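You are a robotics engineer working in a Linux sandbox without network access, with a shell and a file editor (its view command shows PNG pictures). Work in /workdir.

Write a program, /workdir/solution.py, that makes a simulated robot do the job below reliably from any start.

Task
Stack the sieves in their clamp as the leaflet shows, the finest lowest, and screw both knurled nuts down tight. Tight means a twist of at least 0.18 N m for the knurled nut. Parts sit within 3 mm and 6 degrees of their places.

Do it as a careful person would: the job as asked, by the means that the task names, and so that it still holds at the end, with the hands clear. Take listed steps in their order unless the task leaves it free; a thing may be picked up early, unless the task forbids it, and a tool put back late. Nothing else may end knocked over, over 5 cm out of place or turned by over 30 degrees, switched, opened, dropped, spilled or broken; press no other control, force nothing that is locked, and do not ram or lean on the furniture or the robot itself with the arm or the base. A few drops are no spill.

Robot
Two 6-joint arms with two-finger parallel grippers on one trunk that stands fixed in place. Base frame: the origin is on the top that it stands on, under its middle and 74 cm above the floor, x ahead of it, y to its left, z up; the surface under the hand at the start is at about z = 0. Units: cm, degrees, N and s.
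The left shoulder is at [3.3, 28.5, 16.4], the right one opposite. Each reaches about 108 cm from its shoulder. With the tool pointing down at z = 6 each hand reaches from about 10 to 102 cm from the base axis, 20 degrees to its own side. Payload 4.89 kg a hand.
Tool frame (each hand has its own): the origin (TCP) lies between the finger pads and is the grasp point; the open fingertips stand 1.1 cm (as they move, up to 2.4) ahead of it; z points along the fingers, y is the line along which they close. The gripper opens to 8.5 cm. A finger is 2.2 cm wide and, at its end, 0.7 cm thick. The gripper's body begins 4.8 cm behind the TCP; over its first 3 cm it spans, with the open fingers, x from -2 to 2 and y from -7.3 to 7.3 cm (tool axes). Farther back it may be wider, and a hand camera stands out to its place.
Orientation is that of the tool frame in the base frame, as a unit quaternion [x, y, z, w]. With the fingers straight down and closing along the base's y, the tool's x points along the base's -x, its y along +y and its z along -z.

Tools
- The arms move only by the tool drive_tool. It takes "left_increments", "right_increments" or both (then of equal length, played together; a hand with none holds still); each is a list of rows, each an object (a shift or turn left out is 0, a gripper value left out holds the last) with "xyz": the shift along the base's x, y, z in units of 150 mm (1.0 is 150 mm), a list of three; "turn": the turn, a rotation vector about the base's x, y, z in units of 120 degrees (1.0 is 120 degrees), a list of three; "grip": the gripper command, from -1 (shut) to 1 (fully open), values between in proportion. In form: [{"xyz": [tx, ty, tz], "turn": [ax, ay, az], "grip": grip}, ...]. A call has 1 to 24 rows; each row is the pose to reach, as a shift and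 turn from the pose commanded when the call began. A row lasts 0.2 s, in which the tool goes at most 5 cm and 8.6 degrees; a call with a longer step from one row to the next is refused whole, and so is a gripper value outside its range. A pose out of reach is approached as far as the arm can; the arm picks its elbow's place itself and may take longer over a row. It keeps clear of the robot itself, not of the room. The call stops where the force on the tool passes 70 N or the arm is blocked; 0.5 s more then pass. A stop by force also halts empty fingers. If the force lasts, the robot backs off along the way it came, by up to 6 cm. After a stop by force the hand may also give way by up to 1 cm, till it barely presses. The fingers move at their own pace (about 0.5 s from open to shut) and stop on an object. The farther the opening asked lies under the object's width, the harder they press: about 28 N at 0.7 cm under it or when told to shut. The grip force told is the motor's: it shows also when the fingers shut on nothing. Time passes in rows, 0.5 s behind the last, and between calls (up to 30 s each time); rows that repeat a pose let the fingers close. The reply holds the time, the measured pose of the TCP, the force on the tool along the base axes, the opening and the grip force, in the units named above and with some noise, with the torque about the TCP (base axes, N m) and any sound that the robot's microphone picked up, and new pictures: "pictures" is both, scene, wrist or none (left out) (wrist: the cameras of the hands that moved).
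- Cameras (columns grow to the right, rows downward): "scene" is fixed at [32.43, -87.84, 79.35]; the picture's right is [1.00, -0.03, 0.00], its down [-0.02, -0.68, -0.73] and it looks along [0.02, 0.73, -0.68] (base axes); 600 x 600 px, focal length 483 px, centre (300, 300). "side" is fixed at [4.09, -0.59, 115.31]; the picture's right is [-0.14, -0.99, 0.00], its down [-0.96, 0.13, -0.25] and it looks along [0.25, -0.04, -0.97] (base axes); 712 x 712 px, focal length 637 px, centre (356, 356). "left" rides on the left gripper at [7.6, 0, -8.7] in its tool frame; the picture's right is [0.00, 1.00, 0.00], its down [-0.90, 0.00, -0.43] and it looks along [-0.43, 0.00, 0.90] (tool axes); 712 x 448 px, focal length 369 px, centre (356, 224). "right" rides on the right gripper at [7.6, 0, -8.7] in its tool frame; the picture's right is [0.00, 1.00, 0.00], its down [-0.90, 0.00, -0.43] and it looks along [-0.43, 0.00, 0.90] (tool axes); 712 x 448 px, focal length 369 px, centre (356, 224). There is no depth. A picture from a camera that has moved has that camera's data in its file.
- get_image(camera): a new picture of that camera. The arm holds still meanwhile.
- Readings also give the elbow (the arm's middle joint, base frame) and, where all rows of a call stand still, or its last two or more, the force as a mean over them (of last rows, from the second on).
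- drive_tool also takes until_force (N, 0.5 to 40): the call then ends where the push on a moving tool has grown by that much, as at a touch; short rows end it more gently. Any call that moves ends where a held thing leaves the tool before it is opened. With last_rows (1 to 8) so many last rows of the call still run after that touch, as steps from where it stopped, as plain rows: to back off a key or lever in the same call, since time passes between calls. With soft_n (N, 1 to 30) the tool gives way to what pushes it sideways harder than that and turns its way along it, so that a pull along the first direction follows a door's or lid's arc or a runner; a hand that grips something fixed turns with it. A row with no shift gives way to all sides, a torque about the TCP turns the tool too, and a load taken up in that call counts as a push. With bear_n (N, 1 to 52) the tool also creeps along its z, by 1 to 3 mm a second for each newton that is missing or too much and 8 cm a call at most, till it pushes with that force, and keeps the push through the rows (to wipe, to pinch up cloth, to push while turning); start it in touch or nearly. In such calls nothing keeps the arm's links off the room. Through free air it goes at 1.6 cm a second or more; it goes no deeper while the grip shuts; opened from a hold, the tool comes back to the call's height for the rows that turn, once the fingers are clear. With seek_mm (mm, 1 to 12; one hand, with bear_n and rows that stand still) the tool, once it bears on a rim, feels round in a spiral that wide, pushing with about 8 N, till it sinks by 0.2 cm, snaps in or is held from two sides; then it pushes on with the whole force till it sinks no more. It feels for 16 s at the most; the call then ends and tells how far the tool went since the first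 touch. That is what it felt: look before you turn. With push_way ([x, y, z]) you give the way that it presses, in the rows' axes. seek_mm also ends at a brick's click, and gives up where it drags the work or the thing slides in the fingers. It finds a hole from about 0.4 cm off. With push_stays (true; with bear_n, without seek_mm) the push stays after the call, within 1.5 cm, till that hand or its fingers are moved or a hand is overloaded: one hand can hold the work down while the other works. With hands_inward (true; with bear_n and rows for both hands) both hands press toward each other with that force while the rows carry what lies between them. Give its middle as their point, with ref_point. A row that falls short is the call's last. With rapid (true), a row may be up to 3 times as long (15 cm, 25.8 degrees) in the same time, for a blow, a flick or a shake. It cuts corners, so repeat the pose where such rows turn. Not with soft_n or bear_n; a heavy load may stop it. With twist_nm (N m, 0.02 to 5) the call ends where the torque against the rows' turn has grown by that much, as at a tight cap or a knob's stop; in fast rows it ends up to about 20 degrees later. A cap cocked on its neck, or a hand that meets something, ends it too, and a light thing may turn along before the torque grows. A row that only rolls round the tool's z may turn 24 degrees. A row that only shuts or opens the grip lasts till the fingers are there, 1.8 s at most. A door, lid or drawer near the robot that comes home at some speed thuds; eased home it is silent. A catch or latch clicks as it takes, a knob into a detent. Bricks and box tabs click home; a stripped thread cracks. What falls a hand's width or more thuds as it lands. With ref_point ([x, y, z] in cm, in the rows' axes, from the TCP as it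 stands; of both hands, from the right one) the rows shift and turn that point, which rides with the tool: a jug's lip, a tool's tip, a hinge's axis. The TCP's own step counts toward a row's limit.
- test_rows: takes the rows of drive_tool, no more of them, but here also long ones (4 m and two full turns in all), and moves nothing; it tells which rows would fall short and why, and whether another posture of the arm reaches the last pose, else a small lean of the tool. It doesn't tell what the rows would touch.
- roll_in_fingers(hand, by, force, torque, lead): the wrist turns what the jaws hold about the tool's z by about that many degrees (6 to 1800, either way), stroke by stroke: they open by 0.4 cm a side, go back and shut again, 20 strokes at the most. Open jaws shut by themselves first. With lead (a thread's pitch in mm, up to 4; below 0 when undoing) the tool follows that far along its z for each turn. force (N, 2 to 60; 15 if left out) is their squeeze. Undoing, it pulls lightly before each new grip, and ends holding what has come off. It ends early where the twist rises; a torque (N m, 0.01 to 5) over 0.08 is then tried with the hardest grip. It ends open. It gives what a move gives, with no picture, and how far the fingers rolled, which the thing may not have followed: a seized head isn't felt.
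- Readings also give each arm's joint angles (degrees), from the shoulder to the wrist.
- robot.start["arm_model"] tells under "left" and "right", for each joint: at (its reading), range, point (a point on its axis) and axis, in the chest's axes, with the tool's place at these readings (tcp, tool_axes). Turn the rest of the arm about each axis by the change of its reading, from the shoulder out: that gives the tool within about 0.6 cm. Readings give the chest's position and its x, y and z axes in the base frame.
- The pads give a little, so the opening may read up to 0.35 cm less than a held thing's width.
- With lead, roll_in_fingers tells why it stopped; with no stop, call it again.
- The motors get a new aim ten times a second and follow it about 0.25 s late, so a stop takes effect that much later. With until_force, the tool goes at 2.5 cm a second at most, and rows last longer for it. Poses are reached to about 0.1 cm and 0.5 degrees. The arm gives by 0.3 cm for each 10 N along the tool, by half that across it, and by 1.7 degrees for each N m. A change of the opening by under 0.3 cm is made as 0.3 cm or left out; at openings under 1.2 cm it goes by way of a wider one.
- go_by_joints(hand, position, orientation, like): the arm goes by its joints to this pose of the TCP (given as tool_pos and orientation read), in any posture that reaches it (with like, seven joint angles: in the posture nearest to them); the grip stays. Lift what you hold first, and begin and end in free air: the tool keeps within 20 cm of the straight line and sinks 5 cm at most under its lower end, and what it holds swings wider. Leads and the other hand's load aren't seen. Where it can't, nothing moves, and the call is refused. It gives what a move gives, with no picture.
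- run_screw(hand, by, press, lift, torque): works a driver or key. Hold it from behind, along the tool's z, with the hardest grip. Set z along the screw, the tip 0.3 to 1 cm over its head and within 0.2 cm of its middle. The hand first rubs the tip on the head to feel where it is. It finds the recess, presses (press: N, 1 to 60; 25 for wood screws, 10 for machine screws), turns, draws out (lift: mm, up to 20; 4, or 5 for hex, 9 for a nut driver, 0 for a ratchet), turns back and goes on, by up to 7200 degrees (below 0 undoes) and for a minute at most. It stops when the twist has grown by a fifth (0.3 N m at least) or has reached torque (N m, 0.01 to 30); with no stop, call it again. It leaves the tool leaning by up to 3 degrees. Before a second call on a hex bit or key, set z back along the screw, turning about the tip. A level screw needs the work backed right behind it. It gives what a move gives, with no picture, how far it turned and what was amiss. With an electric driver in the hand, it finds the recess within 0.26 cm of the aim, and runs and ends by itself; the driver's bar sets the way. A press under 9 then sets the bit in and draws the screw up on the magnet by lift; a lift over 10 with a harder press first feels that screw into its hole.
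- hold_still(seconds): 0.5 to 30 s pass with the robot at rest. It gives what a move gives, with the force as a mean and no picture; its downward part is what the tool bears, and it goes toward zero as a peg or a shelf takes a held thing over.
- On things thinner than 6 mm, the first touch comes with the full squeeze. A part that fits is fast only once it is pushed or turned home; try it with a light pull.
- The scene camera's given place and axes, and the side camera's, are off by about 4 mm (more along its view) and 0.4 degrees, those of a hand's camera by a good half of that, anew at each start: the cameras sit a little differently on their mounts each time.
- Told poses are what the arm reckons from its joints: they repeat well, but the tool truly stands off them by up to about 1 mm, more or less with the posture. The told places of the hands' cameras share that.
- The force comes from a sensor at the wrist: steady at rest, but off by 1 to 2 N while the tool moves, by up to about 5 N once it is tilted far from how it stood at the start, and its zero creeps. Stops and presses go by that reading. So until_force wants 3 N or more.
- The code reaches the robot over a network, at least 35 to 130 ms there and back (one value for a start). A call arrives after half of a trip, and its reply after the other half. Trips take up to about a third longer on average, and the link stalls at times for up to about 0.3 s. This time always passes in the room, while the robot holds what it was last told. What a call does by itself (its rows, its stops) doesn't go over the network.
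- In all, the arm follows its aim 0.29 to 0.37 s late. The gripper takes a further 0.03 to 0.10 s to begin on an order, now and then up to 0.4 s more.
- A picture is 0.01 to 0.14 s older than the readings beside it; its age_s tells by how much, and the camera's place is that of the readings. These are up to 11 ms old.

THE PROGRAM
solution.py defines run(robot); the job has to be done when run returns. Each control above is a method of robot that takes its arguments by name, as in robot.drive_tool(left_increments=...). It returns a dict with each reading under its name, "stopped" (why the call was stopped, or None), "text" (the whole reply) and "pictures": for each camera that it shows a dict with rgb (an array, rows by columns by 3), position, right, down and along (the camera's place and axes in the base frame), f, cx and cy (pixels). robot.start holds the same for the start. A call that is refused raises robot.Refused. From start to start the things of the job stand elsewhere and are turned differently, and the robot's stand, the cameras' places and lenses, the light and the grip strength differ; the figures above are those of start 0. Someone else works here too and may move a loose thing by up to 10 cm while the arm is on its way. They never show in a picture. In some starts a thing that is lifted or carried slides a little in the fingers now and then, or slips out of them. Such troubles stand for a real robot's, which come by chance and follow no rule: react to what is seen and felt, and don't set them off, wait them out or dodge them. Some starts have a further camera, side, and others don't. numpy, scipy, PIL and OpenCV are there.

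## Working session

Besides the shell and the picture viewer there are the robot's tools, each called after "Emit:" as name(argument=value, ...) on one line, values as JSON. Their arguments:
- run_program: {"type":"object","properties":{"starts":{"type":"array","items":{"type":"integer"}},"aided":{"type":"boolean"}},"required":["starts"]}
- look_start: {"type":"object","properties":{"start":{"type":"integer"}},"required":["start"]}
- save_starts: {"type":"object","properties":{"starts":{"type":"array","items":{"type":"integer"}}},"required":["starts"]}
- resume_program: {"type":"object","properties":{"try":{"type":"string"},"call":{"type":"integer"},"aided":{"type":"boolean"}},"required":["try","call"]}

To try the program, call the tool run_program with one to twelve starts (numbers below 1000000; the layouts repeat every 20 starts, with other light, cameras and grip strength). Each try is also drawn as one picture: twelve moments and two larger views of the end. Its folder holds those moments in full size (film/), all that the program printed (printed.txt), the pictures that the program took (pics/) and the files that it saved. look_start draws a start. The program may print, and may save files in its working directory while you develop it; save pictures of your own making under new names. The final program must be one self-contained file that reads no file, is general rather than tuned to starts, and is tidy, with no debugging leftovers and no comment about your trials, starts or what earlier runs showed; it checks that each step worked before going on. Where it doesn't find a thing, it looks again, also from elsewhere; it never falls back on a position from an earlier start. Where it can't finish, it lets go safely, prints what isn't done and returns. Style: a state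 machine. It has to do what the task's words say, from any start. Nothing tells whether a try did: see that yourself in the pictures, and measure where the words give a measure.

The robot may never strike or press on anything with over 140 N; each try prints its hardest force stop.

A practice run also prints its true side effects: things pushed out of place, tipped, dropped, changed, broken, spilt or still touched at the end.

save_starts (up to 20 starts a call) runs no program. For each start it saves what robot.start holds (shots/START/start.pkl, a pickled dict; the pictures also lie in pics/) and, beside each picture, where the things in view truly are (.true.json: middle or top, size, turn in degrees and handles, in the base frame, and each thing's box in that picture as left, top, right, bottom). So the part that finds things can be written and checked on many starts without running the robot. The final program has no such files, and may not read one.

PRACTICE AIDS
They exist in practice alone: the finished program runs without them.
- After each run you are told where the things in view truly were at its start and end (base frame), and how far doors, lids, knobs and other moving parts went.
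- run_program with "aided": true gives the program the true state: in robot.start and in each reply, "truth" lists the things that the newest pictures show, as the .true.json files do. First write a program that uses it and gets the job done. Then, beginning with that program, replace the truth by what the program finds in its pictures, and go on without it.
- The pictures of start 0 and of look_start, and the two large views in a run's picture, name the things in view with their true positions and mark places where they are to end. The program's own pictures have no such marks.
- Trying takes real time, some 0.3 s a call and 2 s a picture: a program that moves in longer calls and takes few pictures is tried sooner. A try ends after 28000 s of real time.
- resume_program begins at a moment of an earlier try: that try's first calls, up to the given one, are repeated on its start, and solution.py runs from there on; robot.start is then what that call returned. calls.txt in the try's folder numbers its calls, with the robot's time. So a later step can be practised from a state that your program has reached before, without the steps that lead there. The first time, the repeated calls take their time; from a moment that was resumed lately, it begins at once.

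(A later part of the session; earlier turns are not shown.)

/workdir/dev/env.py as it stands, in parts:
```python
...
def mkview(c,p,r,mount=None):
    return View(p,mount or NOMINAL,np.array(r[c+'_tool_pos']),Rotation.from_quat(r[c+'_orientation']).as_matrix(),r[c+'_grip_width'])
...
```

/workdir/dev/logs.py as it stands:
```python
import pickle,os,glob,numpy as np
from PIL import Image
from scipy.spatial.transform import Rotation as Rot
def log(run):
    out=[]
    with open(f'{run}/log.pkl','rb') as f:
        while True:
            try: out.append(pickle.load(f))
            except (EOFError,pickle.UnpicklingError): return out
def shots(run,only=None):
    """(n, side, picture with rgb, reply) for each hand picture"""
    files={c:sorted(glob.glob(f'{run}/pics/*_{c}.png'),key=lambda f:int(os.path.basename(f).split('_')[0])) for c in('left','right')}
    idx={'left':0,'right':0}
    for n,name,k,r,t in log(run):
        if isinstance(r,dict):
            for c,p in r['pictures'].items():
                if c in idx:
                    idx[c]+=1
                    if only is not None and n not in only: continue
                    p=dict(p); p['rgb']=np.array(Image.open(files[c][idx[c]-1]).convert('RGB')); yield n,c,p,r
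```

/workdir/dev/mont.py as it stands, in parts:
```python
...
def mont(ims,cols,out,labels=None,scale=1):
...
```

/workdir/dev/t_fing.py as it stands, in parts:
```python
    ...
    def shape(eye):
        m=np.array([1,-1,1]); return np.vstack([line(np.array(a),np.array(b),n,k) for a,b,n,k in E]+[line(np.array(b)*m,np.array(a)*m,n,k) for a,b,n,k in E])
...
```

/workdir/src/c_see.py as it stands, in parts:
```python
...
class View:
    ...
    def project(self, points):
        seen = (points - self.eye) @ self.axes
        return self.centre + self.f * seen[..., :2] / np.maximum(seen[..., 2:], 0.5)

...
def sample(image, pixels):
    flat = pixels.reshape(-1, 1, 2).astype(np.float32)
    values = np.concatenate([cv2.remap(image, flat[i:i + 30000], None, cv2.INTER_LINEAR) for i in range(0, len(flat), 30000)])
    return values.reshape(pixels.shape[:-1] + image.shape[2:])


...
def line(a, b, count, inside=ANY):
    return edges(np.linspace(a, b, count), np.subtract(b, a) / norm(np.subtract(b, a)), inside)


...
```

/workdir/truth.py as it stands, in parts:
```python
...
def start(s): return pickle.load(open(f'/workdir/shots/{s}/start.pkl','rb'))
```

Emit:
run_program(starts=[14,34,54,0,21,42,63,5,26,47,9,32], aided=true)

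```text
start 14: the program ran to its end; ended at 169 s after 89 calls; force stops 0; side effects: none; picture: runs/022_start14/film.png
truly, at the start (base frame, cm): sieve clamp middle [52.7, 14.6, 2.8], turned 131.0 degrees; collecting pan middle [13.5, -6.5, 1.3], turned -55.0 degrees; purple sieve middle [33.5, -47.5, 1.3], turned -134.0 degrees; blue sieve middle [32.8, 18.6, 1.3], turned -122.0 degrees; teal sieve middle [12.8, -54.3, 1.3], turned -103.0 degrees; green sieve middle [23.8, 2.4, 1.3], turned -86.0 degrees; yellow sieve middle [14.0, -26.1, 1.3], turned -107.0 degrees; orange sieve middle [35.3, 6.3, 1.3], turned -50.0 degrees; red sieve middle [23.1, -45.1, 1.3], turned -74.0 degrees; sieve lid middle [20.6, 17.7, 1.2], turned -108.0 degrees; clamp bar middle [53.1, 1.3, 0.7], turned -65.0 degrees; thick washer middle [31.3, -3.5, 0.5], turned -81.0 degrees; thick washer middle [42.5, -25.4, 0.5], turned -111.0 degrees; knurled nut middle [39.3, -37.5, 0.8], turned -167.0 degrees; knurled nut middle [48.9, -43.9, 0.8], turned -173.0 degrees; leaflet middle [65.3, -21.0, 13.3], turned -99.0 degrees
truly, at the end (base frame, cm): sieve clamp middle [52.7, 14.6, 2.8], turned 131.0 degrees; collecting pan middle [13.5, -6.5, 1.3], turned -55.0 degrees; purple sieve middle [33.5, -47.5, 1.3], turned -134.0 degrees; blue sieve middle [32.8, 18.6, 1.3], turned -122.0 degrees; teal sieve middle [12.8, -54.3, 1.3], turned -103.0 degrees; green sieve middle [23.8, 2.4, 1.3], turned -86.0 degrees; yellow sieve middle [14.0, -26.1, 1.3], turned -107.0 degrees; orange sieve middle [40.1, 24.0, 1.3], turned -40.0 degrees; red sieve middle [23.1, -45.1, 1.3], turned -74.0 degrees; sieve lid middle [20.6, 17.7, 1.2], turned -108.0 degrees; clamp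 bar middle [53.1, 1.3, 0.7], turned -65.0 degrees; thick washer middle [31.3, -3.5, 0.5], turned -81.0 degrees; thick washer middle [42.5, -25.4, 0.5], turned -111.0 degrees; knurled nut middle [39.3, -37.5, 0.8], turned -167.0 degrees; knurled nut middle [48.9, -43.9, 0.8], turned -173.0 degrees
setback: the left arm was stopped: stopped in row 10 (left hand): the arm was blocked (hand on something outside); the commanded pose is now the measured one
setback: the left arm was stopped: stopped in row 13 (left hand): the arm was blocked (hand on something outside); the commanded pose is now the measured one
setback: the left arm was stopped: stopped in row 13 (left hand): the arm was blocked (hand on something outside); the commanded pose is now the measured one
setback: the left arm was stopped: stopped in row 13 (left hand): the arm was blocked (hand on something outside); the commanded pose is now the measured one
stopped: no pan stands in view and within reach; not done: pan, purple, blue, teal, green, yellow, orange, red, lid, bar, washer, washer, nut, nut
211 MB real 179 s, sim 169 s, 89 calls

start 34: the program ran to its end; ended at 163 s after 89 calls; force stops 0; side effects: none; picture: runs/022_start34/film.png
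truly, at the start (base frame, cm): sieve clamp middle [52.7, 14.6, 2.8], turned 131.0 degrees; collecting pan middle [13.5, -6.5, 1.3], turned -55.0 degrees; purple sieve middle [33.5, -47.5, 1.3], turned -134.0 degrees; blue sieve middle [32.8, 18.6, 1.3], turned -122.0 degrees; teal sieve middle [12.8, -54.3, 1.3], turned -103.0 degrees; green sieve middle [23.8, 2.4, 1.3], turned -86.0 degrees; yellow sieve middle [14.0, -26.1, 1.3], turned -107.0 degrees; orange sieve middle [35.3, 6.3, 1.3], turned -50.0 degrees; red sieve middle [23.1, -45.1, 1.3], turned -74.0 degrees; sieve lid middle [20.6, 17.7, 1.2], turned -108.0 degrees; clamp bar middle [53.1, 1.3, 0.7], turned -65.0 degrees; thick washer middle [31.3, -3.5, 0.5], turned -81.0 degrees; thick washer middle [42.5, -25.4, 0.5], turned -111.0 degrees; knurled nut middle [39.3, -37.5, 0.8], turned -167.0 degrees; knurled nut middle [48.9, -43.9, 0.8], turned -173.0 degrees; leaflet middle [65.3, -21.0, 13.3], turned -99.0 degrees
truly, at the end (base frame, cm): sieve clamp middle [52.7, 14.6, 2.8], turned 131.0 degrees; collecting pan middle [13.5, -6.5, 1.3], turned -55.0 degrees; purple sieve middle [33.5, -47.5, 1.3], turned -134.0 degrees; blue sieve middle [32.8, 18.6, 1.3], turned -122.0 degrees; teal sieve middle [12.8, -54.3, 1.3], turned -103.0 degrees; green sieve middle [23.8, 2.4, 1.3], turned -86.0 degrees; yellow sieve middle [14.0, -26.1, 1.3], turned -107.0 degrees; orange sieve middle [40.1, 24.0, 1.3], turned -40.0 degrees; red sieve middle [23.1, -45.1, 1.3], turned -74.0 degrees; sieve lid middle [20.6, 17.7, 1.2], turned -108.0 degrees; clamp bar middle [53.1, 1.3, 0.7], turned -65.0 degrees; thick washer middle [31.3, -3.5, 0.5], turned -81.0 degrees; thick washer middle [42.5, -25.4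, 0.5], turned -111.0 degrees; knurled nut middle [39.3, -37.5, 0.8], turned -167.0 degrees; knurled nut middle [48.9, -43.9, 0.8], turned -173.0 degrees
setback: the left arm was stopped: stopped in row 10 (left hand): the arm was blocked (hand on something outside); the commanded pose is now the measured one
setback: the left arm was stopped: stopped in row 13 (left hand): the arm was blocked (hand on something outside); the commanded pose is now the measured one
setback: the left arm was stopped: stopped in row 13 (left hand): the arm was blocked (hand on something outside); the commanded pose is now the measured one
setback: the left arm was stopped: stopped in row 14 (left hand): the arm was blocked (hand on something outside); the commanded pose is now the measured one
stopped: no pan stands in view and within reach; not done: pan, purple, blue, teal, green, yellow, orange, red, lid, bar, washer, washer, nut, nut
210 MB real 169 s, sim 163 s, 89 calls

start 54: the program ran to its end; ended at 162 s after 89 calls; force stops 0; side effects: none; picture: runs/022_start54/film.png
truly, at the start (base frame, cm): sieve clamp middle [52.7, 14.6, 2.8], turned 131.0 degrees; collecting pan middle [13.5, -6.5, 1.3], turned -55.0 degrees; purple sieve middle [33.5, -47.5, 1.3], turned -134.0 degrees; blue sieve middle [32.8, 18.6, 1.3], turned -122.0 degrees; teal sieve middle [12.8, -54.3, 1.3], turned -103.0 degrees; green sieve middle [23.8, 2.4, 1.3], turned -86.0 degrees; yellow sieve middle [14.0, -26.1, 1.3], turned -107.0 degrees; orange sieve middle [35.3, 6.3, 1.3], turned -50.0 degrees; red sieve middle [23.1, -45.1, 1.3], turned -74.0 degrees; sieve lid middle [20.6, 17.7, 1.2], turned -108.0 degrees; clamp bar middle [53.1, 1.3, 0.7], turned -65.0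 degrees; thick washer middle [31.3, -3.5, 0.5], turned -81.0 degrees; thick washer middle [42.5, -25.4, 0.5], turned -111.0 degrees; knurled nut middle [39.3, -37.5, 0.8], turned -167.0 degrees; knurled nut middle [48.9, -43.9, 0.8], turned -173.0 degrees; leaflet middle [65.3, -21.0, 13.3], turned -99.0 degrees
truly, at the end (base frame, cm): sieve clamp middle [52.7, 14.6, 2.8], turned 131.0 degrees; purple sieve middle [33.5, -47.5, 1.3], turned -134.0 degrees; blue sieve middle [32.8, 18.6, 1.3], turned -122.0 degrees; teal sieve middle [12.8, -54.3, 1.3], turned -103.0 degrees; green sieve middle [23.8, 2.4, 1.3], turned -86.0 degrees; yellow sieve middle [14.0, -26.1, 1.3], turned -107.0 degrees; orange sieve middle [40.0, 24.0, 1.3], turned -39.0 degrees; red sieve middle [23.1, -45.1, 1.3], turned -74.0 degrees; sieve lid middle [20.6, 17.7, 1.2], turned -108.0 degrees; clamp bar middle [53.1, 1.3, 0.7], turned -65.0 degrees; thick washer middle [42.5, -25.4, 0.5], turned -111.0 degrees; knurled nut middle [39.3, -37.5, 0.8], turned -167.0 degrees; knurled nut middle [48.9, -43.9, 0.8], turned -173.0 degrees
setback: the left arm was stopped: stopped in row 10 (left hand): the arm was blocked (hand on something outside); the commanded pose is now the measured one
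setback: the left arm was stopped: stopped in row 14 (left hand): the arm was blocked (hand on something outside); the commanded pose is now the measured one
setback: the left arm was stopped: stopped in row 13 (left hand): the arm was blocked (hand on something outside); the commanded pose is now the measured one
setback: the left arm was stopped: stopped in row 14 (left hand): the arm was blocked (hand on something outside); the commanded pose is now the measured one
stopped: no pan stands in view and within reach; not done: pan, purple, blue, teal, green, yellow, orange, red, lid, bar, washer, washer, nut, nut
210 MB real 169 s, sim 161 s, 89 calls

start 0: the program ran to its end; ended at 76 s after 53 calls; force stops 0; side effects: none; picture: runs/022_start0/film.png
truly, at the start (base frame, cm): sieve clamp middle [27.6, -8.9, 11.9], turned -93.0 degrees; collecting pan middle [17.1, 2.0, 1.3], turned -95.0 degrees; purple sieve middle [33.7, -36.5, 1.3], turned -120.0 degrees; blue sieve middle [24.0, 28.6, 1.3], turned -85.0 degrees; teal sieve middle [18.3, -46.0, 1.3], turned -78.0 degrees; green sieve middle [24.6, 17.1, 1.3], turned -99.0 degrees; yellow sieve middle [18.8, -24.6, 1.3], turned -112.0 degrees; orange sieve middle [37.8, 15.5, 1.3], turned -101.0 degrees; red sieve middle [18.0, -33.9, 1.3], turned -55.0 degrees; sieve lid middle [16.0, 12.1, 1.2], turned -116.0 degrees; clamp bar middle [43.8, -0.3, 0.7], turned -116.0 degrees; thick washer middle [23.3, 7.5, 0.5], turned -118.0 degrees; thick washer middle [44.1, -22.0, 0.5], turned -81.0 degrees; knurled nut middle [38.4, -20.8, 0.8], turned 178.0 degrees; knurled nut middle [44.5, -32.1, 0.8], turned 159.0 degrees; leaflet middle [64.8, -13.4, 13.3], turned -91.0 degrees
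truly, at the end (base frame, cm): sieve clamp middle [27.6, -8.9, 11.9], turned -93.0 degrees; collecting pan middle [17.1, 2.0, 1.3], turned -95.0 degrees; purple sieve middle [33.7, -36.5, 1.3], turned -120.0 degrees; blue sieve middle [24.0, 28.6, 1.3], turned -85.0 degrees; teal sieve middle [18.3, -46.0, 1.3], turned -78.0 degrees; green sieve middle [24.6, 17.1, 1.3], turned -99.0 degrees; yellow sieve middle [18.8, -24.6, 1.3], turned -112.0 degrees; orange sieve middle [37.8, 15.5, 1.3], turned -101.0 degrees; red sieve middle [18.0, -33.9, 1.3], turned -55.0 degrees; sieve lid middle [16.0, 12.1, 1.2], turned -116.0 degrees; clamp bar middle [43.8, -0.3, 0.7], turned -116.0 degrees; thick washer middle [23.3, 7.5, 0.5], turned -118.0 degrees; thick washer middle [36.8, -9.6, 0.5], turned -50.0 degrees; knurled nut middle [38.4, -20.8, 0.8], turned 178.0 degrees; knurled nut middle [44.5, -32.1, 0.8], turned 159.0 degrees; leaflet middle [64.8, -13.4, 13.3], turned -91.0 degrees
Traceback (most recent call last):
  File "solution.py", line 1883, in run
    try: _run(rec)
         ~~~~^^^^^
  File "solution.py", line 1798, in run
    Job(robot).run()
    ~~~~~~~~~~~~~~^^
  File "solution.py", line 1951, in _x3
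    for p in OVERVIEW: self.overview(*p)
                       ~~~~~~~~~~~~~^^^^
  File "solution.py", line 1436, in overview
    view = self.travel(arm, pose((x, y, 37), 0, -25), OPEN, look=True)
  File "solution.py", line 1424, in travel
    raise Setback(f"the {arm.side} arm has no free way")
<run_path>.Setback: the right arm has no free way

206 MB real 73 s, sim 76 s, 53 calls

start 21: the program ran to its end; ended at 277 s after 203 calls; force stops 0; side effects: none; picture: runs/022_start21/film.png
truly, at the start (base frame, cm): sieve clamp middle [26.7, 0.6, 11.9], turned -107.0 degrees; collecting pan middle [21.0, 15.9, 1.3], turned -81.0 degrees; purple sieve middle [37.1, -26.2, 1.3], turned -101.0 degrees; blue sieve middle [39.0, 37.0, 1.3], turned -108.0 degrees; teal sieve middle [14.1, -24.4, 1.3], turned -125.0 degrees; green sieve middle [24.2, 25.4, 1.3], turned -94.0 degrees; yellow sieve middle [27.0, -16.0, 1.3], turned -80.0 degrees; orange sieve middle [34.1, 23.2, 1.3], turned -83.0 degrees; red sieve middle [28.8, -26.3, 1.3], turned -81.0 degrees; sieve lid middle [15.4, 27.1, 1.2], turned -56.0 degrees; clamp bar middle [41.7, 12.1, 0.7], turned -84.0 degrees; thick washer middle [27.7, 17.8, 0.5], turned -87.0 degrees; thick washer middle [38.7, -12.4, 0.5], turned -70.0 degrees; knurled nut middle [40.9, -18.9, 0.8], turned 156.0 degrees; knurled nut middle [47.7, -17.8, 0.8], turned 170.0 degrees; leaflet middle [59.4, 7.9, 13.3], turned -79.0 degrees
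truly, at the end (base frame, cm): 
206 MB real 235 s, sim 276 s, 203 calls

start 42: the program ran to its end; ended at 366 s after 244 calls; force stops 0; side effects: none; picture: runs/022_start42/film.png
truly, at the start (base frame, cm): sieve clamp middle [24.6, -9.7, 11.9], turned -115.0 degrees; collecting pan middle [18.1, 6.9, 1.3], turned -89.0 degrees; purple sieve middle [44.3, -26.2, 1.3], turned -140.0 degrees; blue sieve middle [42.4, 17.6, 1.3], turned -99.0 degrees; teal sieve middle [37.9, -41.0, 1.3], turned -88.0 degrees; green sieve middle [19.4, 15.8, 1.3], turned -72.0 degrees; yellow sieve middle [18.3, -26.0, 1.3], turned -94.0 degrees; orange sieve middle [30.9, 14.8, 1.3], turned -99.0 degrees; red sieve middle [25.5, -35.8, 1.3], turned -64.0 degrees; sieve lid middle [20.1, 27.9, 1.2], turned -87.0 degrees; clamp bar middle [43.3, -3.3, 0.7], turned -125.0 degrees; thick washer middle [28.3, 5.3, 0.5], turned -82.0 degrees; thick washer middle [28.8, -27.4, 0.5], turned -101.0 degrees; knurled nut middle [42.7, -18.6, 0.8], turned 141.0 degrees; knurled nut middle [46.1, -36.8, 0.8], turned -168.0 degrees; leaflet middle [62.8, -16.2, 13.3], turned -87.0 degrees
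truly, at the end (base frame, cm): sieve clamp middle [24.6, -9.7, 11.9], turned -115.0 degrees; collecting pan middle [36.7, -7.1, 2.0], turned -64.0 degrees; purple sieve middle [27.7, 5.6, 1.3], turned 94.0 degrees; blue sieve middle [36.4, 7.7, 1.3], turned -79.0 degrees; teal sieve middle [37.9, -41.0, 1.3], turned -88.0 degrees; green sieve middle [32.1, 0.7, 1.3], turned -100.0 degrees; yellow sieve middle [49.3, -15.7, 2.8], turned -36.0 degrees; orange sieve middle [34.0, 11.7, 2.6], turned -134.0 degrees; red sieve middle [49.6, -7.2, 1.3], turned -79.0 degrees; sieve lid middle [20.1, 27.9, 1.2], turned -87.0 degrees; clamp bar middle [43.3, -3.4, 0.7], turned -124.0 degrees; thick washer middle [24.0, 12.8, 0.5], turned 180.0 degrees; thick washer middle [43.8, 3.6, 1.0], turned 60.0 degrees; knurled nut middle [42.6, -18.7, 0.8], turned 141.0 degrees; knurled nut middle [43.3, -8.3, 1.1], turned 52.0 degrees; leaflet middle [62.9, -16.2, 13.3], turned -87.0 degrees
207 MB real 323 s, sim 366 s, 244 calls

start 63: the program ran to its end; ended at 212 s after 144 calls; force stops 0; side effects: none; picture: runs/022_start63/film.png
truly, at the start (base frame, cm): sieve clamp middle [26.5, -14.5, 11.9], turned -126.0 degrees; collecting pan middle [21.4, 1.1, 1.3], turned -78.0 degrees; purple sieve middle [39.3, -39.7, 1.3], turned -96.0 degrees; blue sieve middle [36.1, 22.0, 1.3], turned -103.0 degrees; teal sieve middle [35.2, -52.8, 1.3], turned -69.0 degrees; green sieve middle [22.1, 13.5, 1.3], turned -102.0 degrees; yellow sieve middle [24.2, -30.7, 1.3], turned -68.0 degrees; orange sieve middle [35.1, 8.8, 1.3], turned -92.0 degrees; red sieve middle [29.7, -41.4, 1.3], turned -99.0 degrees; sieve lid middle [13.3, 19.6, 1.2], turned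 -129.0 degrees; clamp bar middle [43.2, 3.6, 0.7], turned -96.0 degrees; thick washer middle [29.0, -0.9, 0.5], turned -77.0 degrees; thick washer middle [35.2, -30.2, 0.5], turned -65.0 degrees; knurled nut middle [41.9, -29.2, 0.8], turned 177.0 degrees; knurled nut middle [52.3, -33.1, 0.8], turned -164.0 degrees; leaflet middle [61.9, -5.5, 13.3], turned -90.0 degrees
truly, at the end (base frame, cm): sieve clamp middle [26.5, -14.5, 11.9], turned -126.0 degrees; collecting pan middle [21.4, 1.1, 1.3], turned -78.0 degrees; purple sieve middle [39.9, -40.1, 1.3], turned -101.0 degrees; blue sieve middle [35.6, -35.8, 2.3], turned -106.0 degrees; teal sieve middle [35.2, -52.8, 1.3], turned -69.0 degrees; green sieve middle [48.7, 21.2, 1.3], turned -74.0 degrees; yellow sieve middle [48.3, -30.4, 1.3], turned -39.0 degrees; orange sieve middle [35.1, 8.8, 1.3], turned -92.0 degrees; red sieve middle [29.7, -41.4, 1.3], turned -99.0 degrees; sieve lid middle [13.3, 19.6, 1.2], turned -129.0 degrees; clamp bar middle [43.3, 3.6, 0.7], turned -96.0 degrees; thick washer middle [44.7, 23.9, 0.5], turned 96.0 degrees; thick washer middle [31.3, -38.0, 0.5], turned -53.0 degrees; knurled nut middle [32.4, -35.7, 1.4], turned -102.0 degrees; knurled nut middle [52.3, -33.1, 0.8], turned -164.0 degrees
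206 MB real 195 s, sim 211 s, 144 calls

start 5: the program ran to its end; ended at 50 s after 30 calls; force stops 0; side effects: none; picture: runs/022_start5/film.png
truly, at the start (base frame, cm): sieve clamp middle [28.4, -1.4, 11.9], turned -94.0 degrees; collecting pan middle [14.7, 15.3, 1.3], turned -110.0 degrees; purple sieve middle [33.3, -29.9, 1.3], turned -89.0 degrees; blue sieve middle [34.8, 35.0, 1.3], turned -113.0 degrees; teal sieve middle [24.4, -35.1, 1.3], turned -69.0 degrees; green sieve middle [24.7, 29.0, 1.3], turned -80.0 degrees; yellow sieve middle [15.3, -16.4, 1.3], turned -76.0 degrees; orange sieve middle [33.2, 25.7, 1.3], turned -70.0 degrees; red sieve middle [16.0, -24.4, 1.3], turned -87.0 degrees; sieve lid middle [14.7, 24.3, 1.2], turned -79.0 degrees; clamp bar middle [39.6, 12.3, 0.7], turned -90.0 degrees; thick washer middle [26.0, 17.3, 0.5], turned -102.0 degrees; thick washer middle [30.7, -18.8, 0.5], turned -55.0 degrees; knurled nut middle [37.8, -9.2, 0.8], turned -179.0 degrees; knurled nut middle [49.7, -17.2, 0.8], turned 179.0 degrees; leaflet middle [58.9, 9.9, 13.3], turned -80.0 degrees
truly, at the end (base frame, cm): sieve clamp middle [28.4, -1.4, 11.9], turned -94.0 degrees; collecting pan middle [14.7, 15.3, 1.3], turned -110.0 degrees; purple sieve middle [33.3, -29.9, 1.3], turned -89.0 degrees; blue sieve middle [34.8, 35.0, 1.3], turned -113.0 degrees; teal sieve middle [33.2, 12.6, 1.3], turned -134.0 degrees; green sieve middle [24.7, 29.0, 1.3], turned -80.0 degrees; yellow sieve middle [15.3, -16.4, 1.3], turned -76.0 degrees; orange sieve middle [33.2, 25.7, 1.3], turned -70.0 degrees; red sieve middle [16.0, -24.4, 1.3], turned -87.0 degrees; sieve lid middle [14.7, 24.3, 1.2],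 turned -79.0 degrees; clamp bar middle [39.6, 12.3, 0.7], turned -90.0 degrees; thick washer middle [26.0, 17.3, 0.5], turned -102.0 degrees; thick washer middle [30.7, -18.8, 0.5], turned -55.0 degrees; knurled nut middle [37.8, -9.2, 0.8], turned -179.0 degrees; knurled nut middle [49.7, -17.2, 0.8], turned 179.0 degrees; leaflet middle [58.9, 9.9, 13.3], turned -80.0 degrees
207 MB real 55 s, sim 50 s, 30 calls

start 26: the program ran to its end; ended at 235 s after 157 calls; force stops 0; side effects: none; picture: runs/022_start26/film.png
truly, at the start (base frame, cm): sieve clamp middle [26.8, -10.8, 11.9], turned -96.0 degrees; collecting pan middle [19.3, 5.8, 1.3], turned -118.0 degrees; purple sieve middle [41.3, -35.9, 1.3], turned -140.0 degrees; blue sieve middle [39.2, 27.3, 1.3], turned -102.0 degrees; teal sieve middle [31.0, -48.7, 1.3], turned -92.0 degrees; green sieve middle [23.6, 15.0, 1.3], turned -99.0 degrees; yellow sieve middle [12.0, -17.1, 1.3], turned -51.0 degrees; orange sieve middle [33.8, 12.2, 1.3], turned -100.0 degrees; red sieve middle [13.9, -27.9, 1.3], turned -75.0 degrees; sieve lid middle [14.0, 20.2, 1.2], turned -96.0 degrees; clamp bar middle [42.5, 6.8, 0.7], turned -76.0 degrees; thick washer middle [38.2, -7.6, 0.5], turned -123.0 degrees; thick washer middle [28.6, -26.7, 0.5], turned -123.0 degrees; knurled nut middle [42.4, -20.5, 0.8], turned 159.0 degrees; knurled nut middle [48.3, -27.0, 0.8], turned 163.0 degrees; leaflet middle [60.7, 0.1, 13.3], turned -86.0 degrees
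truly, at the end (base frame, cm): sieve clamp middle [26.8, -10.8, 11.9], turned -96.0 degrees; collecting pan middle [17.8, 4.6, 1.3], turned -117.0 degrees; purple sieve middle [42.3, -40.9, 1.3], turned -138.0 degrees; blue sieve middle [39.8, -14.9, 1.3], turned -85.0 degrees; teal sieve middle [31.0, -48.7, 1.3], turned -92.0 degrees; green sieve middle [26.6, 9.9, 1.3], turned 84.0 degrees; yellow sieve middle [12.0, -17.1, 1.3], turned -51.0 degrees; orange sieve middle [34.8, -2.2, 2.3], turned -114.0 degrees; red sieve middle [13.9, -27.9, 1.3], turned -75.0 degrees; sieve lid middle [14.0, 20.2, 1.2], turned -96.0 degrees; clamp bar middle [42.6, 6.8, 0.7], turned -75.0 degrees; thick washer middle [38.2, -7.6, 0.5], turned -123.0 degrees; thick washer middle [28.6, -26.7, 0.5], turned -123.0 degrees; knurled nut middle [34.2, -15.2, 0.8], turned 159.0 degrees; knurled nut middle [48.3, -27.0, 0.8], turned 163.0 degrees; leaflet middle [60.7, 0.1, 13.3], turned -86.0 degrees
208 MB real 214 s, sim 235 s, 157 calls

start 47: the program ran to its end; ended at 192 s after 129 calls; force stops 0; side effects: none; picture: runs/022_start47/film.png
truly, at the start (base frame, cm): sieve clamp middle [27.4, -9.9, 11.9], turned -80.0 degrees; collecting pan middle [15.3, 1.8, 1.3], turned -64.0 degrees; purple sieve middle [40.2, -36.7, 1.3], turned -120.0 degrees; blue sieve middle [33.1, 25.3, 1.3], turned -79.0 degrees; teal sieve middle [31.9, -48.6, 1.3], turned -94.0 degrees; green sieve middle [24.6, 7.8, 1.3], turned -102.0 degrees; yellow sieve middle [17.7, -25.6, 1.3], turned -51.0 degrees; orange sieve middle [32.7, 14.7, 1.3], turned -81.0 degrees; red sieve middle [28.0, -38.0, 1.3], turned -67.0 degrees; sieve lid middle [23.7, 22.4, 1.2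], turned -85.0 degrees; clamp bar middle [43.5, 14.0, 0.7], turned -110.0 degrees; thick washer middle [37.2, -0.6, 0.5], turned -105.0 degrees; thick washer middle [33.6, -26.7, 0.5], turned -83.0 degrees; knurled nut middle [45.9, -25.8, 0.8], turned -171.0 degrees; knurled nut middle [38.8, -25.4, 0.8], turned 172.0 degrees; leaflet middle [63.0, 1.9, 13.3], turned -98.0 degrees
truly, at the end (base frame, cm): sieve clamp middle [27.4, -9.9, 11.9], turned -80.0 degrees; collecting pan middle [15.3, 1.8, 1.3], turned -64.0 degrees; purple sieve middle [40.2, -36.8, 1.3], turned -120.0 degrees; blue sieve middle [46.4, 25.5, 1.3], turned 26.0 degrees; teal sieve middle [31.9, -48.6, 1.3], turned -94.0 degrees; green sieve middle [29.1, -28.9, 1.3], turned -115.0 degrees; yellow sieve middle [17.7, -25.6, 1.3], turned -51.0 degrees; orange sieve middle [32.7, 14.7, 1.3], turned -81.0 degrees; red sieve middle [28.0, -38.0, 1.3], turned -67.0 degrees; sieve lid middle [23.7, 22.4, 1.2], turned -85.0 degrees; clamp bar middle [40.9, 10.0, 0.7], turned -109.0 degrees; thick washer middle [36.4, -33.8, 0.5], turned 147.0 degrees; thick washer middle [34.0, -31.1, 0.5], turned 85.0 degrees; knurled nut middle [45.9, -25.8, 0.8], turned -171.0 degrees; knurled nut middle [38.9, -25.3, 0.8], turned 173.0 degrees; leaflet middle [63.0, 1.9, 13.3], turned -98.0 degrees
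206 MB real 180 s, sim 192 s, 129 calls

start 9: the program ran to its end; ended at 365 s after 245 calls; force stops 0; side effects: none; picture: runs/022_start9/film.png
truly, at the start (base frame, cm): sieve clamp middle [27.7, -10.0, 11.9], turned -106.0 degrees; collecting pan middle [24.9, 5.1, 1.3], turned -83.0 degrees; purple sieve middle [33.4, -32.7, 1.3], turned -96.0 degrees; blue sieve middle [30.2, 27.8, 1.3], turned -100.0 degrees; teal sieve middle [35.0, -41.9, 1.3], turned -95.0 degrees; green sieve middle [11.0, 6.8, 1.3], turned -126.0 degrees; yellow sieve middle [12.6, -17.8, 1.3], turned -95.0 degrees; orange sieve middle [22.9, 17.1, 1.3], turned -100.0 degrees; red sieve middle [18.2, -29.6, 1.3], turned -87.0 degrees; sieve lid middle [13.9, 18.9, 1.2], turned -106.0 degrees; clamp bar middle [44.2, 14.3, 0.7], turned -96.0 degrees; thick washer middle [45.3, -5.9, 0.5], turned -108.0 degrees; thick washer middle [26.2, -26.3, 0.5], turned -88.0 degrees; knurled nut middle [41.7, -25.1, 0.8], turned 167.0 degrees; knurled nut middle [43.1, -37.7, 0.8], turned -162.0 degrees; leaflet middle [61.6, -4.0, 13.3], turned -86.0 degrees
truly, at the end (base frame, cm): sieve clamp middle [27.7, -10.0, 11.9], turned -106.0 degrees; collecting pan middle [47.9, 17.8, 1.3], turned -122.0 degrees; purple sieve middle [50.5, -27.3, 1.3], turned 97.0 degrees; blue sieve middle [29.9, 27.9, 1.3], turned -104.0 degrees; teal sieve middle [33.2, 11.6, 1.8], turned -131.0 degrees; green sieve middle [11.4, 6.9, 1.3], turned -127.0 degrees; yellow sieve middle [12.6, -17.8, 1.3], turned -95.0 degrees; orange sieve middle [48.2, 17.8, 3.7], turned -115.0 degrees; red sieve middle [18.2, -29.6, 1.3], turned -87.0 degrees; sieve lid middle [13.9, 18.9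, 1.2], turned -106.0 degrees; clamp bar middle [36.2, 2.3, 0.7], turned -34.0 degrees; thick washer middle [35.9, -0.9, 0.5], turned 42.0 degrees; thick washer middle [26.2, -26.3, 0.5], turned -88.0 degrees; knurled nut middle [48.2, 9.0, 0.8], turned -15.0 degrees; knurled nut middle [36.7, 13.1, 0.8], turned -144.0 degrees; leaflet middle [61.9, -4.0, 13.3], turned -87.0 degrees
206 MB real 323 s, sim 365 s, 245 calls

start 32: the program ran to its end; ended at 324 s after 225 calls; force stops 0; side effects: none; picture: runs/022_start32/film.png
truly, at the start (base frame, cm): sieve clamp middle [26.0, 0.1, 11.9], turned -89.0 degrees; collecting pan middle [15.5, 16.2, 1.3], turned -110.0 degrees; purple sieve middle [34.7, -25.2, 1.3], turned -142.0 degrees; blue sieve middle [35.5, 35.0, 1.3], turned -83.0 degrees; teal sieve middle [29.0, -35.4, 1.3], turned -100.0 degrees; green sieve middle [24.6, 24.7, 1.3], turned -95.0 degrees; yellow sieve middle [13.9, -15.6, 1.3], turned -65.0 degrees; orange sieve middle [34.6, 24.8, 1.3], turned -102.0 degrees; red sieve middle [21.5, -24.9, 1.3], turned -82.0 degrees; sieve lid middle [18.1, 34.4, 1.2], turned -100.0 degrees; clamp bar middle [42.1, 19.2, 0.7], turned -85.0 degrees; thick washer middle [28.4, 13.2, 0.5], turned -85.0 degrees; thick washer middle [30.0, -15.1, 0.5], turned -108.0 degrees; knurled nut middle [37.6, -17.3, 0.8], turned 172.0 degrees; knurled nut middle [43.0, -17.4, 0.8], turned 151.0 degrees; leaflet middle [61.7, -6.0, 13.3], turned -79.0 degrees
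truly, at the end (base frame, cm): sieve clamp middle [26.0, 0.1, 11.9], turned -89.0 degrees; collecting pan middle [17.8, 15.4, 1.3], turned -114.0 degrees; purple sieve middle [48.5, -10.2, 1.3], turned -160.0 degrees; blue sieve middle [37.1, -4.0, 1.3], turned -60.0 degrees; teal sieve middle [31.6, 22.5, 2.7], turned 55.0 degrees; green sieve middle [24.6, 24.7, 1.3], turned -95.0 degrees; yellow sieve middle [19.0, -35.3, 1.3], turned -93.0 degrees; orange sieve middle [34.4, 26.0, 1.3], turned -123.0 degrees; red sieve middle [47.1, -32.7, 1.3], turned -124.0 degrees; sieve lid middle [18.1, 34.4, 1.2], turned -100.0 degrees; clamp bar middle [42.2, 18.9, 0.7], turned -88.0 degrees; thick washer middle [28.4, 13.2, 0.5], turned -83.0 degrees; thick washer middle [30.2, -15.1, 0.5], turned -116.0 degrees; knurled nut middle [37.6, -17.3, 0.8], turned 172.0 degrees; knurled nut middle [42.9, -17.4, 0.8], turned 145.0 degrees; leaflet middle [61.7, -6.0, 13.3], turned -79.0 degrees
206 MB real 289 s, sim 324 s, 225 calls
```

```bash
cd /workdir; grep -v "measure\|camera\|take_stock" runs/022_start14/trace.txt | cut -c1-170 | head -24; for s in 0 21 42 63 5 26 47 9 32; do echo "== $s"; grep "DROP\|skip\|END\|stop:\|test:" runs/022_start$s/trace.txt | cut -c1-190; done; cd dev; python - <<'E'
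from env import *
for x in log('/workdir/runs/022_start14'):
    if isinstance(x[3],dict) and x[3].get('stopped') and 'blocked' in x[3]['stopped']:
        r=x[3]; print(x[0],r['left_tool_pos'],Rotation.from_quat(r['left_orientation']).as_matrix()[:,2],r['left_wrist_force'],r['left_joint angles'],r['left_elbow'],r['text'][-300:])
E
```

```text
[0 0s] WAKE pan 
[2 3s] SURVEY pan 
[20 42s] APPROACH pan 
[20 42s] HOVER pan 
[24 52s] GRASP pan left pick [35.26  6.25  2.99 15.    0.  ] place None None part [35.26  6.25  0.  ] 221.0
[29 62s] SET_ASIDE pan 
[35 75s] APPROACH pan 
[35 75s] RAISE_CLAMP pan 
[37 79s]    stop: stopped in row 10 (left hand): the arm was blocked (hand on something outside); the comman
[37 79s] RECOVER pan 
[37 79s] WAKE pan 
[39 82s] SURVEY pan 
[49 95s] APPROACH pan 
[49 95s] RAISE_CLAMP pan 
[53 107s]    stop: stopped in row 13 (left hand): the arm was blocked (hand on something outside); the comman
[53 107s] RECOVER pan 
[53 107s] WAKE pan 
[55 110s] SURVEY pan 
[65 123s] APPROACH pan 
[65 123s] RAISE_CLAMP pan 
[69 135s]    stop: stopped in row 13 (left hand): the arm was blocked (hand on something outside); the comman
[69 135s] RECOVER pan 
[69 135s] WAKE pan 
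[71 138s] SURVEY pan 
== 0
[27 45s] skip the right arm has no free way
[29 48s] skip the right arm has no free way
[31 50s] skip the right arm has no free way
[33 52s] skip the right arm has no free way
[35 55s] skip the right arm has no free way
[37 57s] skip the right arm has no free way
[39 59s] skip the right arm has no free way
[41 62s] skip the right arm has no free way
[43 64s] skip the right arm has no free way
[45 66s] skip the right arm has no free way
[47 69s] skip the right arm has no free way
[49 71s] skip the right arm has no free way
[51 74s] skip the right arm has no free way
== 21
[30 44s] DROP blue natural [34.95 24.81 29.55 12.52  0.13] [([39.2, 37.0, 1.3], 0)]
[48 68s] DROP red natural [ 27.78 -13.01  29.62   1.38  -0.  ] [([28.6, -25.6, 1.3], 0)]
[59 80s] skip drive_tool was refused: row 1 steps farther than a row can; nothing moved
[80 108s] DROP washer natural [27.68 17.7  29.6  -9.87 -0.27] [([27.8, 17.7, 0.5], 0)]
[99 136s] DROP yellow tilt -60 [ 37.31 -17.     9.43 -36.8   20.22] [([41.5, -22.0, 1.3], 0)]
[115 157s] DROP nut natural [ 38.69 -10.01  29.64  27.18   0.22] [([39.9, -14.7, 0.8], 180), ([46.3, 10.7, 1.5], 90)]
[140 189s] DROP orange natural [27.9   4.26 29.59  1.38  0.46] [([30.7, 13.3, 1.3], 0)]
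[159 218s] DROP purple tilt -45 [ 41.68 -20.76  12.31  70.56  45.05] []
[177 242s] DROP pan natural [ 20.94  15.83  29.61 -35.28   0.11] []
[193 265s] DROP bar natural [ 38.59   9.77  29.61 -80.1    0.18] []
[203 277s] END
== 42
[38 66s] DROP pan tilt 45 [  37.67   -3.26   11.34 -262.58  -44.8 ] [([36.7, -7.1, 2.0], 20)]
[56 96s] DROP yellow tilt -45 [ 36.7  -18.68  11.46   8.28  19.99] [([44.8, -16.2, 2.2], 25)]
[82 131s] DROP washer tilt -60 [ 28.52   7.2   11.77 -42.33  20.01] [([24.0, 12.7, 0.5], 180)]
[106 164s] DROP green tilt -60 [ 29.15   4.82  10.78 -58.11  19.76] [([32.1, 0.7, 1.3], 0)]
[122 185s] DROP blue natural [31.41  0.55 29.6   0.11 -0.11] [([36.4, 7.7, 1.3], 0)]
[141 215s] DROP purple tilt 45 [ 31.63   8.13   9.3  -49.47 -45.22] [([27.7, 5.6, 1.3], 0)]
[160 246s] DROP orange tilt -60 [ 28.12  12.44  11.2  -13.9   20.32] [([34.0, 11.7, 2.6], 45)]
[186 282s] DROP red tilt -70 [ 44.44 -15.65   9.15  59.69  45.08] [([49.6, -7.2, 1.3], 0)]
[203 310s] DROP nut tilt -60 [  43.29   -4.03   10.56 -108.59   44.93] [([43.3, -8.3, 1.1], 24)]
[227 344s] DROP washer tilt -60 [ 39.47   9.    10.37 -72.91  20.4 ] [([43.8, 3.6, 1.0], 90)]
[244 366s] END
== 63
[31 49s] DROP green tilt -45 [41.83 18.79  9.83 19.72 45.12] [([48.7, 21.2, 1.3], 0)]
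[48 77s] DROP washer tilt 45 [  44.84   24.09   10.28 -114.12  -45.15] [([44.7, 23.9, 0.5], 180)]
[80 119s] DROP washer natural [ 29.55 -19.87  24.45   8.49   0.07] [([33.7, -26.9, 0.5], 0), ([44.7, 23.9, 0.5], 180)]
[81 119s]    test: right hand would fall short: row 2 (row 2: the arm would meet the robot's body; short by 3.0 cm and 9.0 degrees; another posture of the arm reaches th
[81 119s] skip the right arm has no free way
[100 144s] DROP nut tilt -60 [ 36.78  19.25  12.09 -16.42  19.87] [([32.5, -35.8, 1.4], 90)]
[124 181s] DROP yellow tilt 45 [  45.8   -38.01   11.1  -115.19  -45.21] [([48.3, -30.4, 1.3], 0)]
[141 208s] skip the left arm has no free way
== 5
[28 47s] skip the right hand fell short of its pose
== 26
[32 49s] skip drive_tool was refused: row 1 steps farther than a row can; nothing moved
[53 80s] DROP purple natural [ 39.25 -32.28  29.63  -9.4    0.15] [([42.3, -40.9, 1.3], 0)]
[78 119s] DROP orange natural [ 26.94 -10.77  29.58 -58.51  -0.06] [([34.8, -2.2, 2.3], 30)]
[95 145s] DROP green natural [ 26.94 -10.73  29.59 -27.66   0.03] [([26.6, 9.9, 1.3], 180)]
[118 177s] DROP bar natural [ 39.87   3.94  29.61 -76.03   0.22] [([42.6, 6.8, 0.7], 0)]
[136 204s] DROP nut natural [ 26.93 -10.8   29.6   16.8   -0.02] [([34.2, -15.2, 0.8], 0)]
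[154 231s] skip the left hand fell short of its pose
== 47
[31 48s] DROP blue tilt -45 [42.67 19.65 10.31 38.1  44.5 ] [([46.4, 25.5, 1.3], 0)]
[49 70s] DROP washer natural [ 33.61 -26.67  29.65   4.93   0.47] [([34.3, -29.1, 0.5], 180)]
[74 104s] DROP bar natural [  34.26    0.41   29.6  -110.94   -0.35] [([40.9, 10.0, 0.7], 0)]
[93 136s] DROP washer tilt -45 [ 42.26 -26.99  12.32  73.49  44.84] [([34.3, -29.1, 0.5], 180), ([36.4, -33.8, 0.5], 0)]
[126 189s] skip the left hand fell short of its pose
== 9
[28 42s] DROP nut natural [ 27.86  -9.95  29.71 -14.25   0.2 ] [([48.2, 9.0, 0.8], 180)]
[52 79s] DROP nut tilt -60 [ 37.53  11.08   9.96 -70.58  19.91] [([36.7, 13.1, 0.8], 180), ([48.2, 9.0, 0.8], 180)]
[77 116s] DROP bar natural [ 27.79  -9.98  29.6  -72.69  -0.07] [([36.2, 2.3, 0.7], 180)]
[97 152s] DROP washer tilt -60 [  37.5    -0.79   11.46 -118.49   45.09] [([35.9, -0.9, 0.5], 180)]
[122 186s] DROP green natural [ 10.85   6.81  25.37 -80.02   0.66] [([11.4, 6.9, 1.3], 0)]
[141 217s] DROP teal tilt -45 [ 33.57  15.81   9.71 -69.97  19.71] [([33.2, 11.7, 1.8], 14)]
[167 258s] DROP pan tilt -60 [45.78 11.24 12.26 51.57 44.92] [([47.9, 18.0, 1.3], 0)]
[178 270s] skip drive_tool was refused: row 1 steps farther than a row can; nothing moved
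[183 279s] skip the right arm has no free way
[202 309s] DROP purple tilt -70 [ 44.8  -10.89  11.64 -57.34  45.16] [([50.5, -27.3, 1.3], 180)]
[228 346s] DROP orange tilt -60 [45.61 16.17 11.04  4.24 19.93] [([48.2, 17.8, 3.7], 25)]
[245 365s] END
== 32
[31 51s] DROP blue tilt -45 [ 33.8  -12.15  12.83  69.53  45.09] [([37.1, -4.0, 1.3], 0)]
[47 72s] DROP orange natural [30.29 12.43 29.59 -4.93 -0.02] [([34.4, 24.2, 1.3], 0)]
[66 103s] DROP purple tilt -70 [ 40.46   2.49  11.93 -58.33  44.96] [([48.5, -10.2, 1.3], 0)]
[82 123s] DROP nut natural [ 42.97 -17.34  25.13  15.4   -0.34] [([42.9, -17.4, 0.8], 0)]
[95 138s] skip drive_tool was refused: row 1 steps farther than a row can; nothing moved
[116 167s] DROP washer natural [ 30.03 -15.18  29.63  25.18  -0.05] [([30.2, -15.1, 0.5], 0), ([28.4, 13.2, 0.5], 0)]
[134 193s] DROP pan natural [ 21.68   6.54  29.64 -57.39  -0.11] [([17.8, 15.4, 1.3], 0)]
[153 222s] DROP teal tilt 45 [ 40.07  15.88  11.05 -57.76 -45.23] [([31.6, 22.5, 2.7], 52)]
[177 255s] DROP red tilt -45 [ 42.8  -31.05  11.45 -37.04  19.78] [([47.1, -32.7, 1.3], 0)]
[195 280s] DROP bar natural [ 34.04   9.56  29.66 -77.98  -0.25] [([42.2, 18.9, 0.7], 0)]
[215 312s] DROP yellow tilt 45 [ 29.58 -39.44   8.96 -18.8  -69.83] [([19.0, -35.3, 1.3], 0)]
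[225 324s] END
37 [57.36, 12.52, 8.22] [-0.57 -0.49 -0.66] [1.3, 0.5, -1.4] [3.8, 35.9, 0.0, 85.3, 82.0, 58.5, 33.1] [30.81, 39.71, 50.8] o 90 N
chest position: [-0.0, -0.0, 16.4]
chest axes: [[1.0, -0.0001, 0.0], [0.0001, 1.0, 0.0], [0.0, 0.0, 1.0]]
hardest press of base, trunk or arm so far: 82 N
stops so far: 1
stopped in row 10 (left hand): the arm was blocked (hand on something outside); the commanded pose is now the measured one
53 [57.28, 16.97, 11.36] [-0.58 -0.41 -0.7 ] [1.0, 1.0, -1.2] [1.4, 32.4, 0.0, 84.2, 77.8, 64.7, 28.5] [28.79, 40.7, 52.29]  131 N
chest position: [-0.0, -0.0, 16.4]
chest axes: [[1.0, -0.0001, 0.0], [0.0001, 1.0, 0.0], [0.0, 0.0, 1.0]]
hardest press of base, trunk or arm so far: 82 N
stops so far: 2
stopped in row 13 (left hand): the arm was blocked (hand on something outside); the commanded pose is now the measured one
69 [57.2, 16.78, 11.46] [-0.58 -0.42 -0.7 ] [1.3, 0.8, -1.0] [1.5, 32.4, 0.0, 84.2, 77.5, 64.3, 28.7] [28.79, 40.7, 52.31] o 57 N
chest position: [-0.0, -0.0, 16.4]
chest axes: [[1.0, -0.0001, 0.0], [0.0001, 1.0, 0.0], [0.0, 0.0, 1.0]]
hardest press of base, trunk or arm so far: 82 N
stops so far: 3
stopped in row 13 (left hand): the arm was blocked (hand on something outside); the commanded pose is now the measured one
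85 [57.22, 16.06, 11.49] [-0.58 -0.44 -0.68] [0.8, 1.3, -1.3] [1.6, 32.8, 0.0, 84.1, 77.2, 62.8, 29.1] [29.0, 40.6, 52.1] 157 N
chest position: [-0.0, -0.0, 16.4]
chest axes: [[1.0, -0.0001, 0.0], [0.0001, 1.0, 0.0], [0.0, 0.0, 1.0]]
hardest press of base, trunk or arm so far: 146 N
stops so far: 4
stopped in row 13 (left hand): the arm was blocked (hand on something outside); the commanded pose is now the measured one
```

View /workdir/runs/022_start14/film.png

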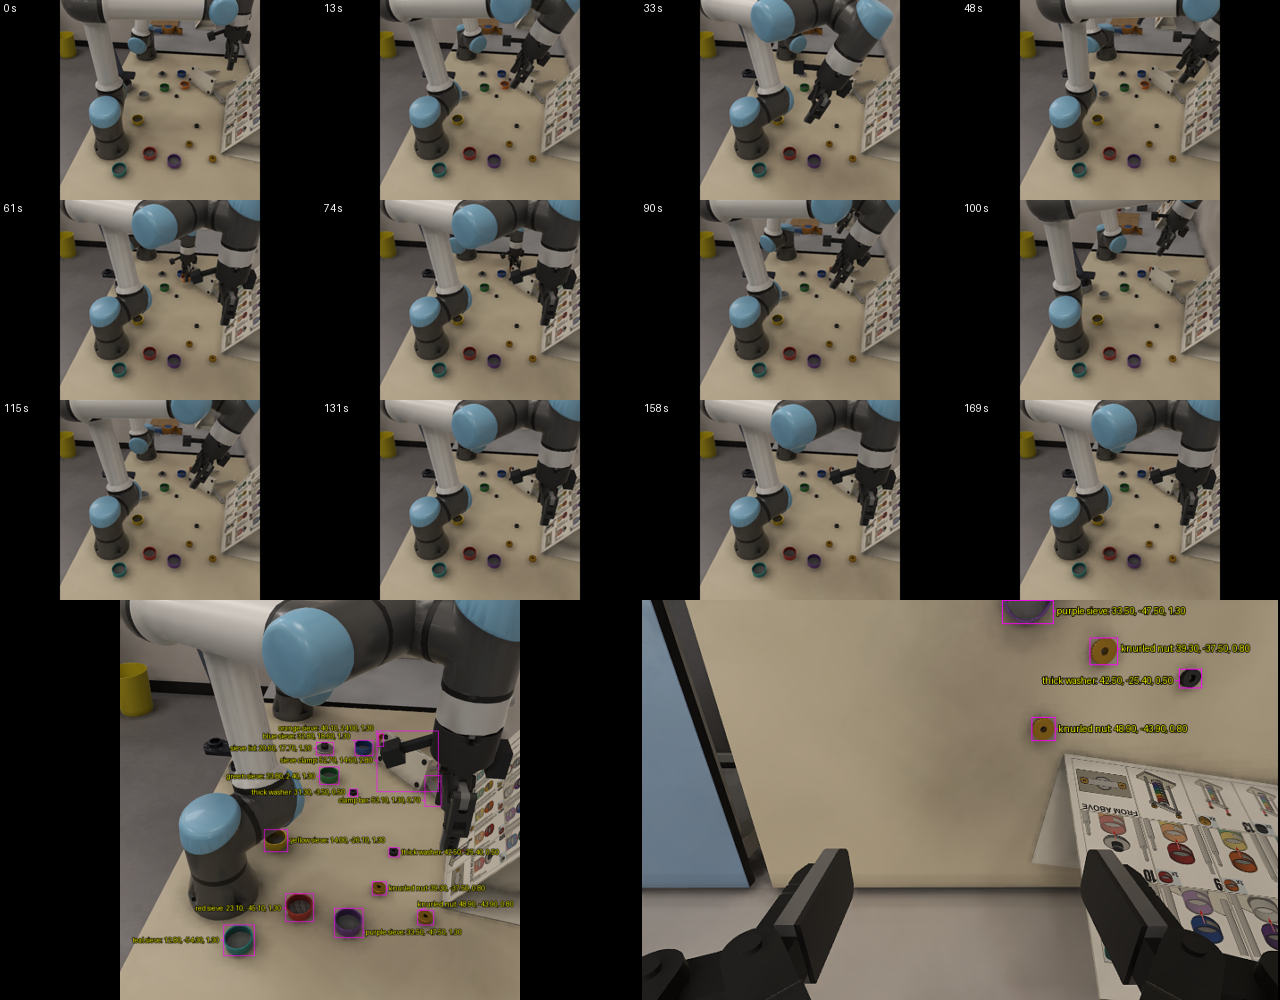

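```bash
cd /workdir/dev && cat > t_wall.py <<'E'
from env import *
ims=[]
x,y=np.meshgrid(np.arange(100,40,-0.4),np.arange(80,-80,-0.4),indexing='ij'); P=np.dstack([x,y,0*x])
for s in range(20):
    st=start(s); acc=np.zeros(P.shape,np.float32); w=np.zeros(P.shape[:2],np.float32)
    for c in('left','right'):
        v=mkview(c,st['pictures'][c],st); px=v.project(P); m=sample(v.open_to_view,px)*(((P-v.eye)@v.axes)[...,2]>1)
        acc+=sample(v.rgb,px)*m[...,None]; w+=m
    im=(acc/np.maximum(w,1e-3)[...,None]).clip(0,255).astype(np.uint8).copy()
    for X in (60,70,80): cv2.line(im,(0,int((100-X)/0.4)),(12,int((100-X)/0.4)),(255,0,0),1); cv2.line(im,(388,int((100-X)/0.4)),(400,int((100-X)/0.4)),(255,0,0),1)
    cv2.line(im,(0,75),(400,75),(0,255,0),1)
    ims.append(im)
mont(ims,4,'/workdir/pics/m.png',[str(i) for i in range(20)])
E
python t_wall.py
```

```text
(no output)
```

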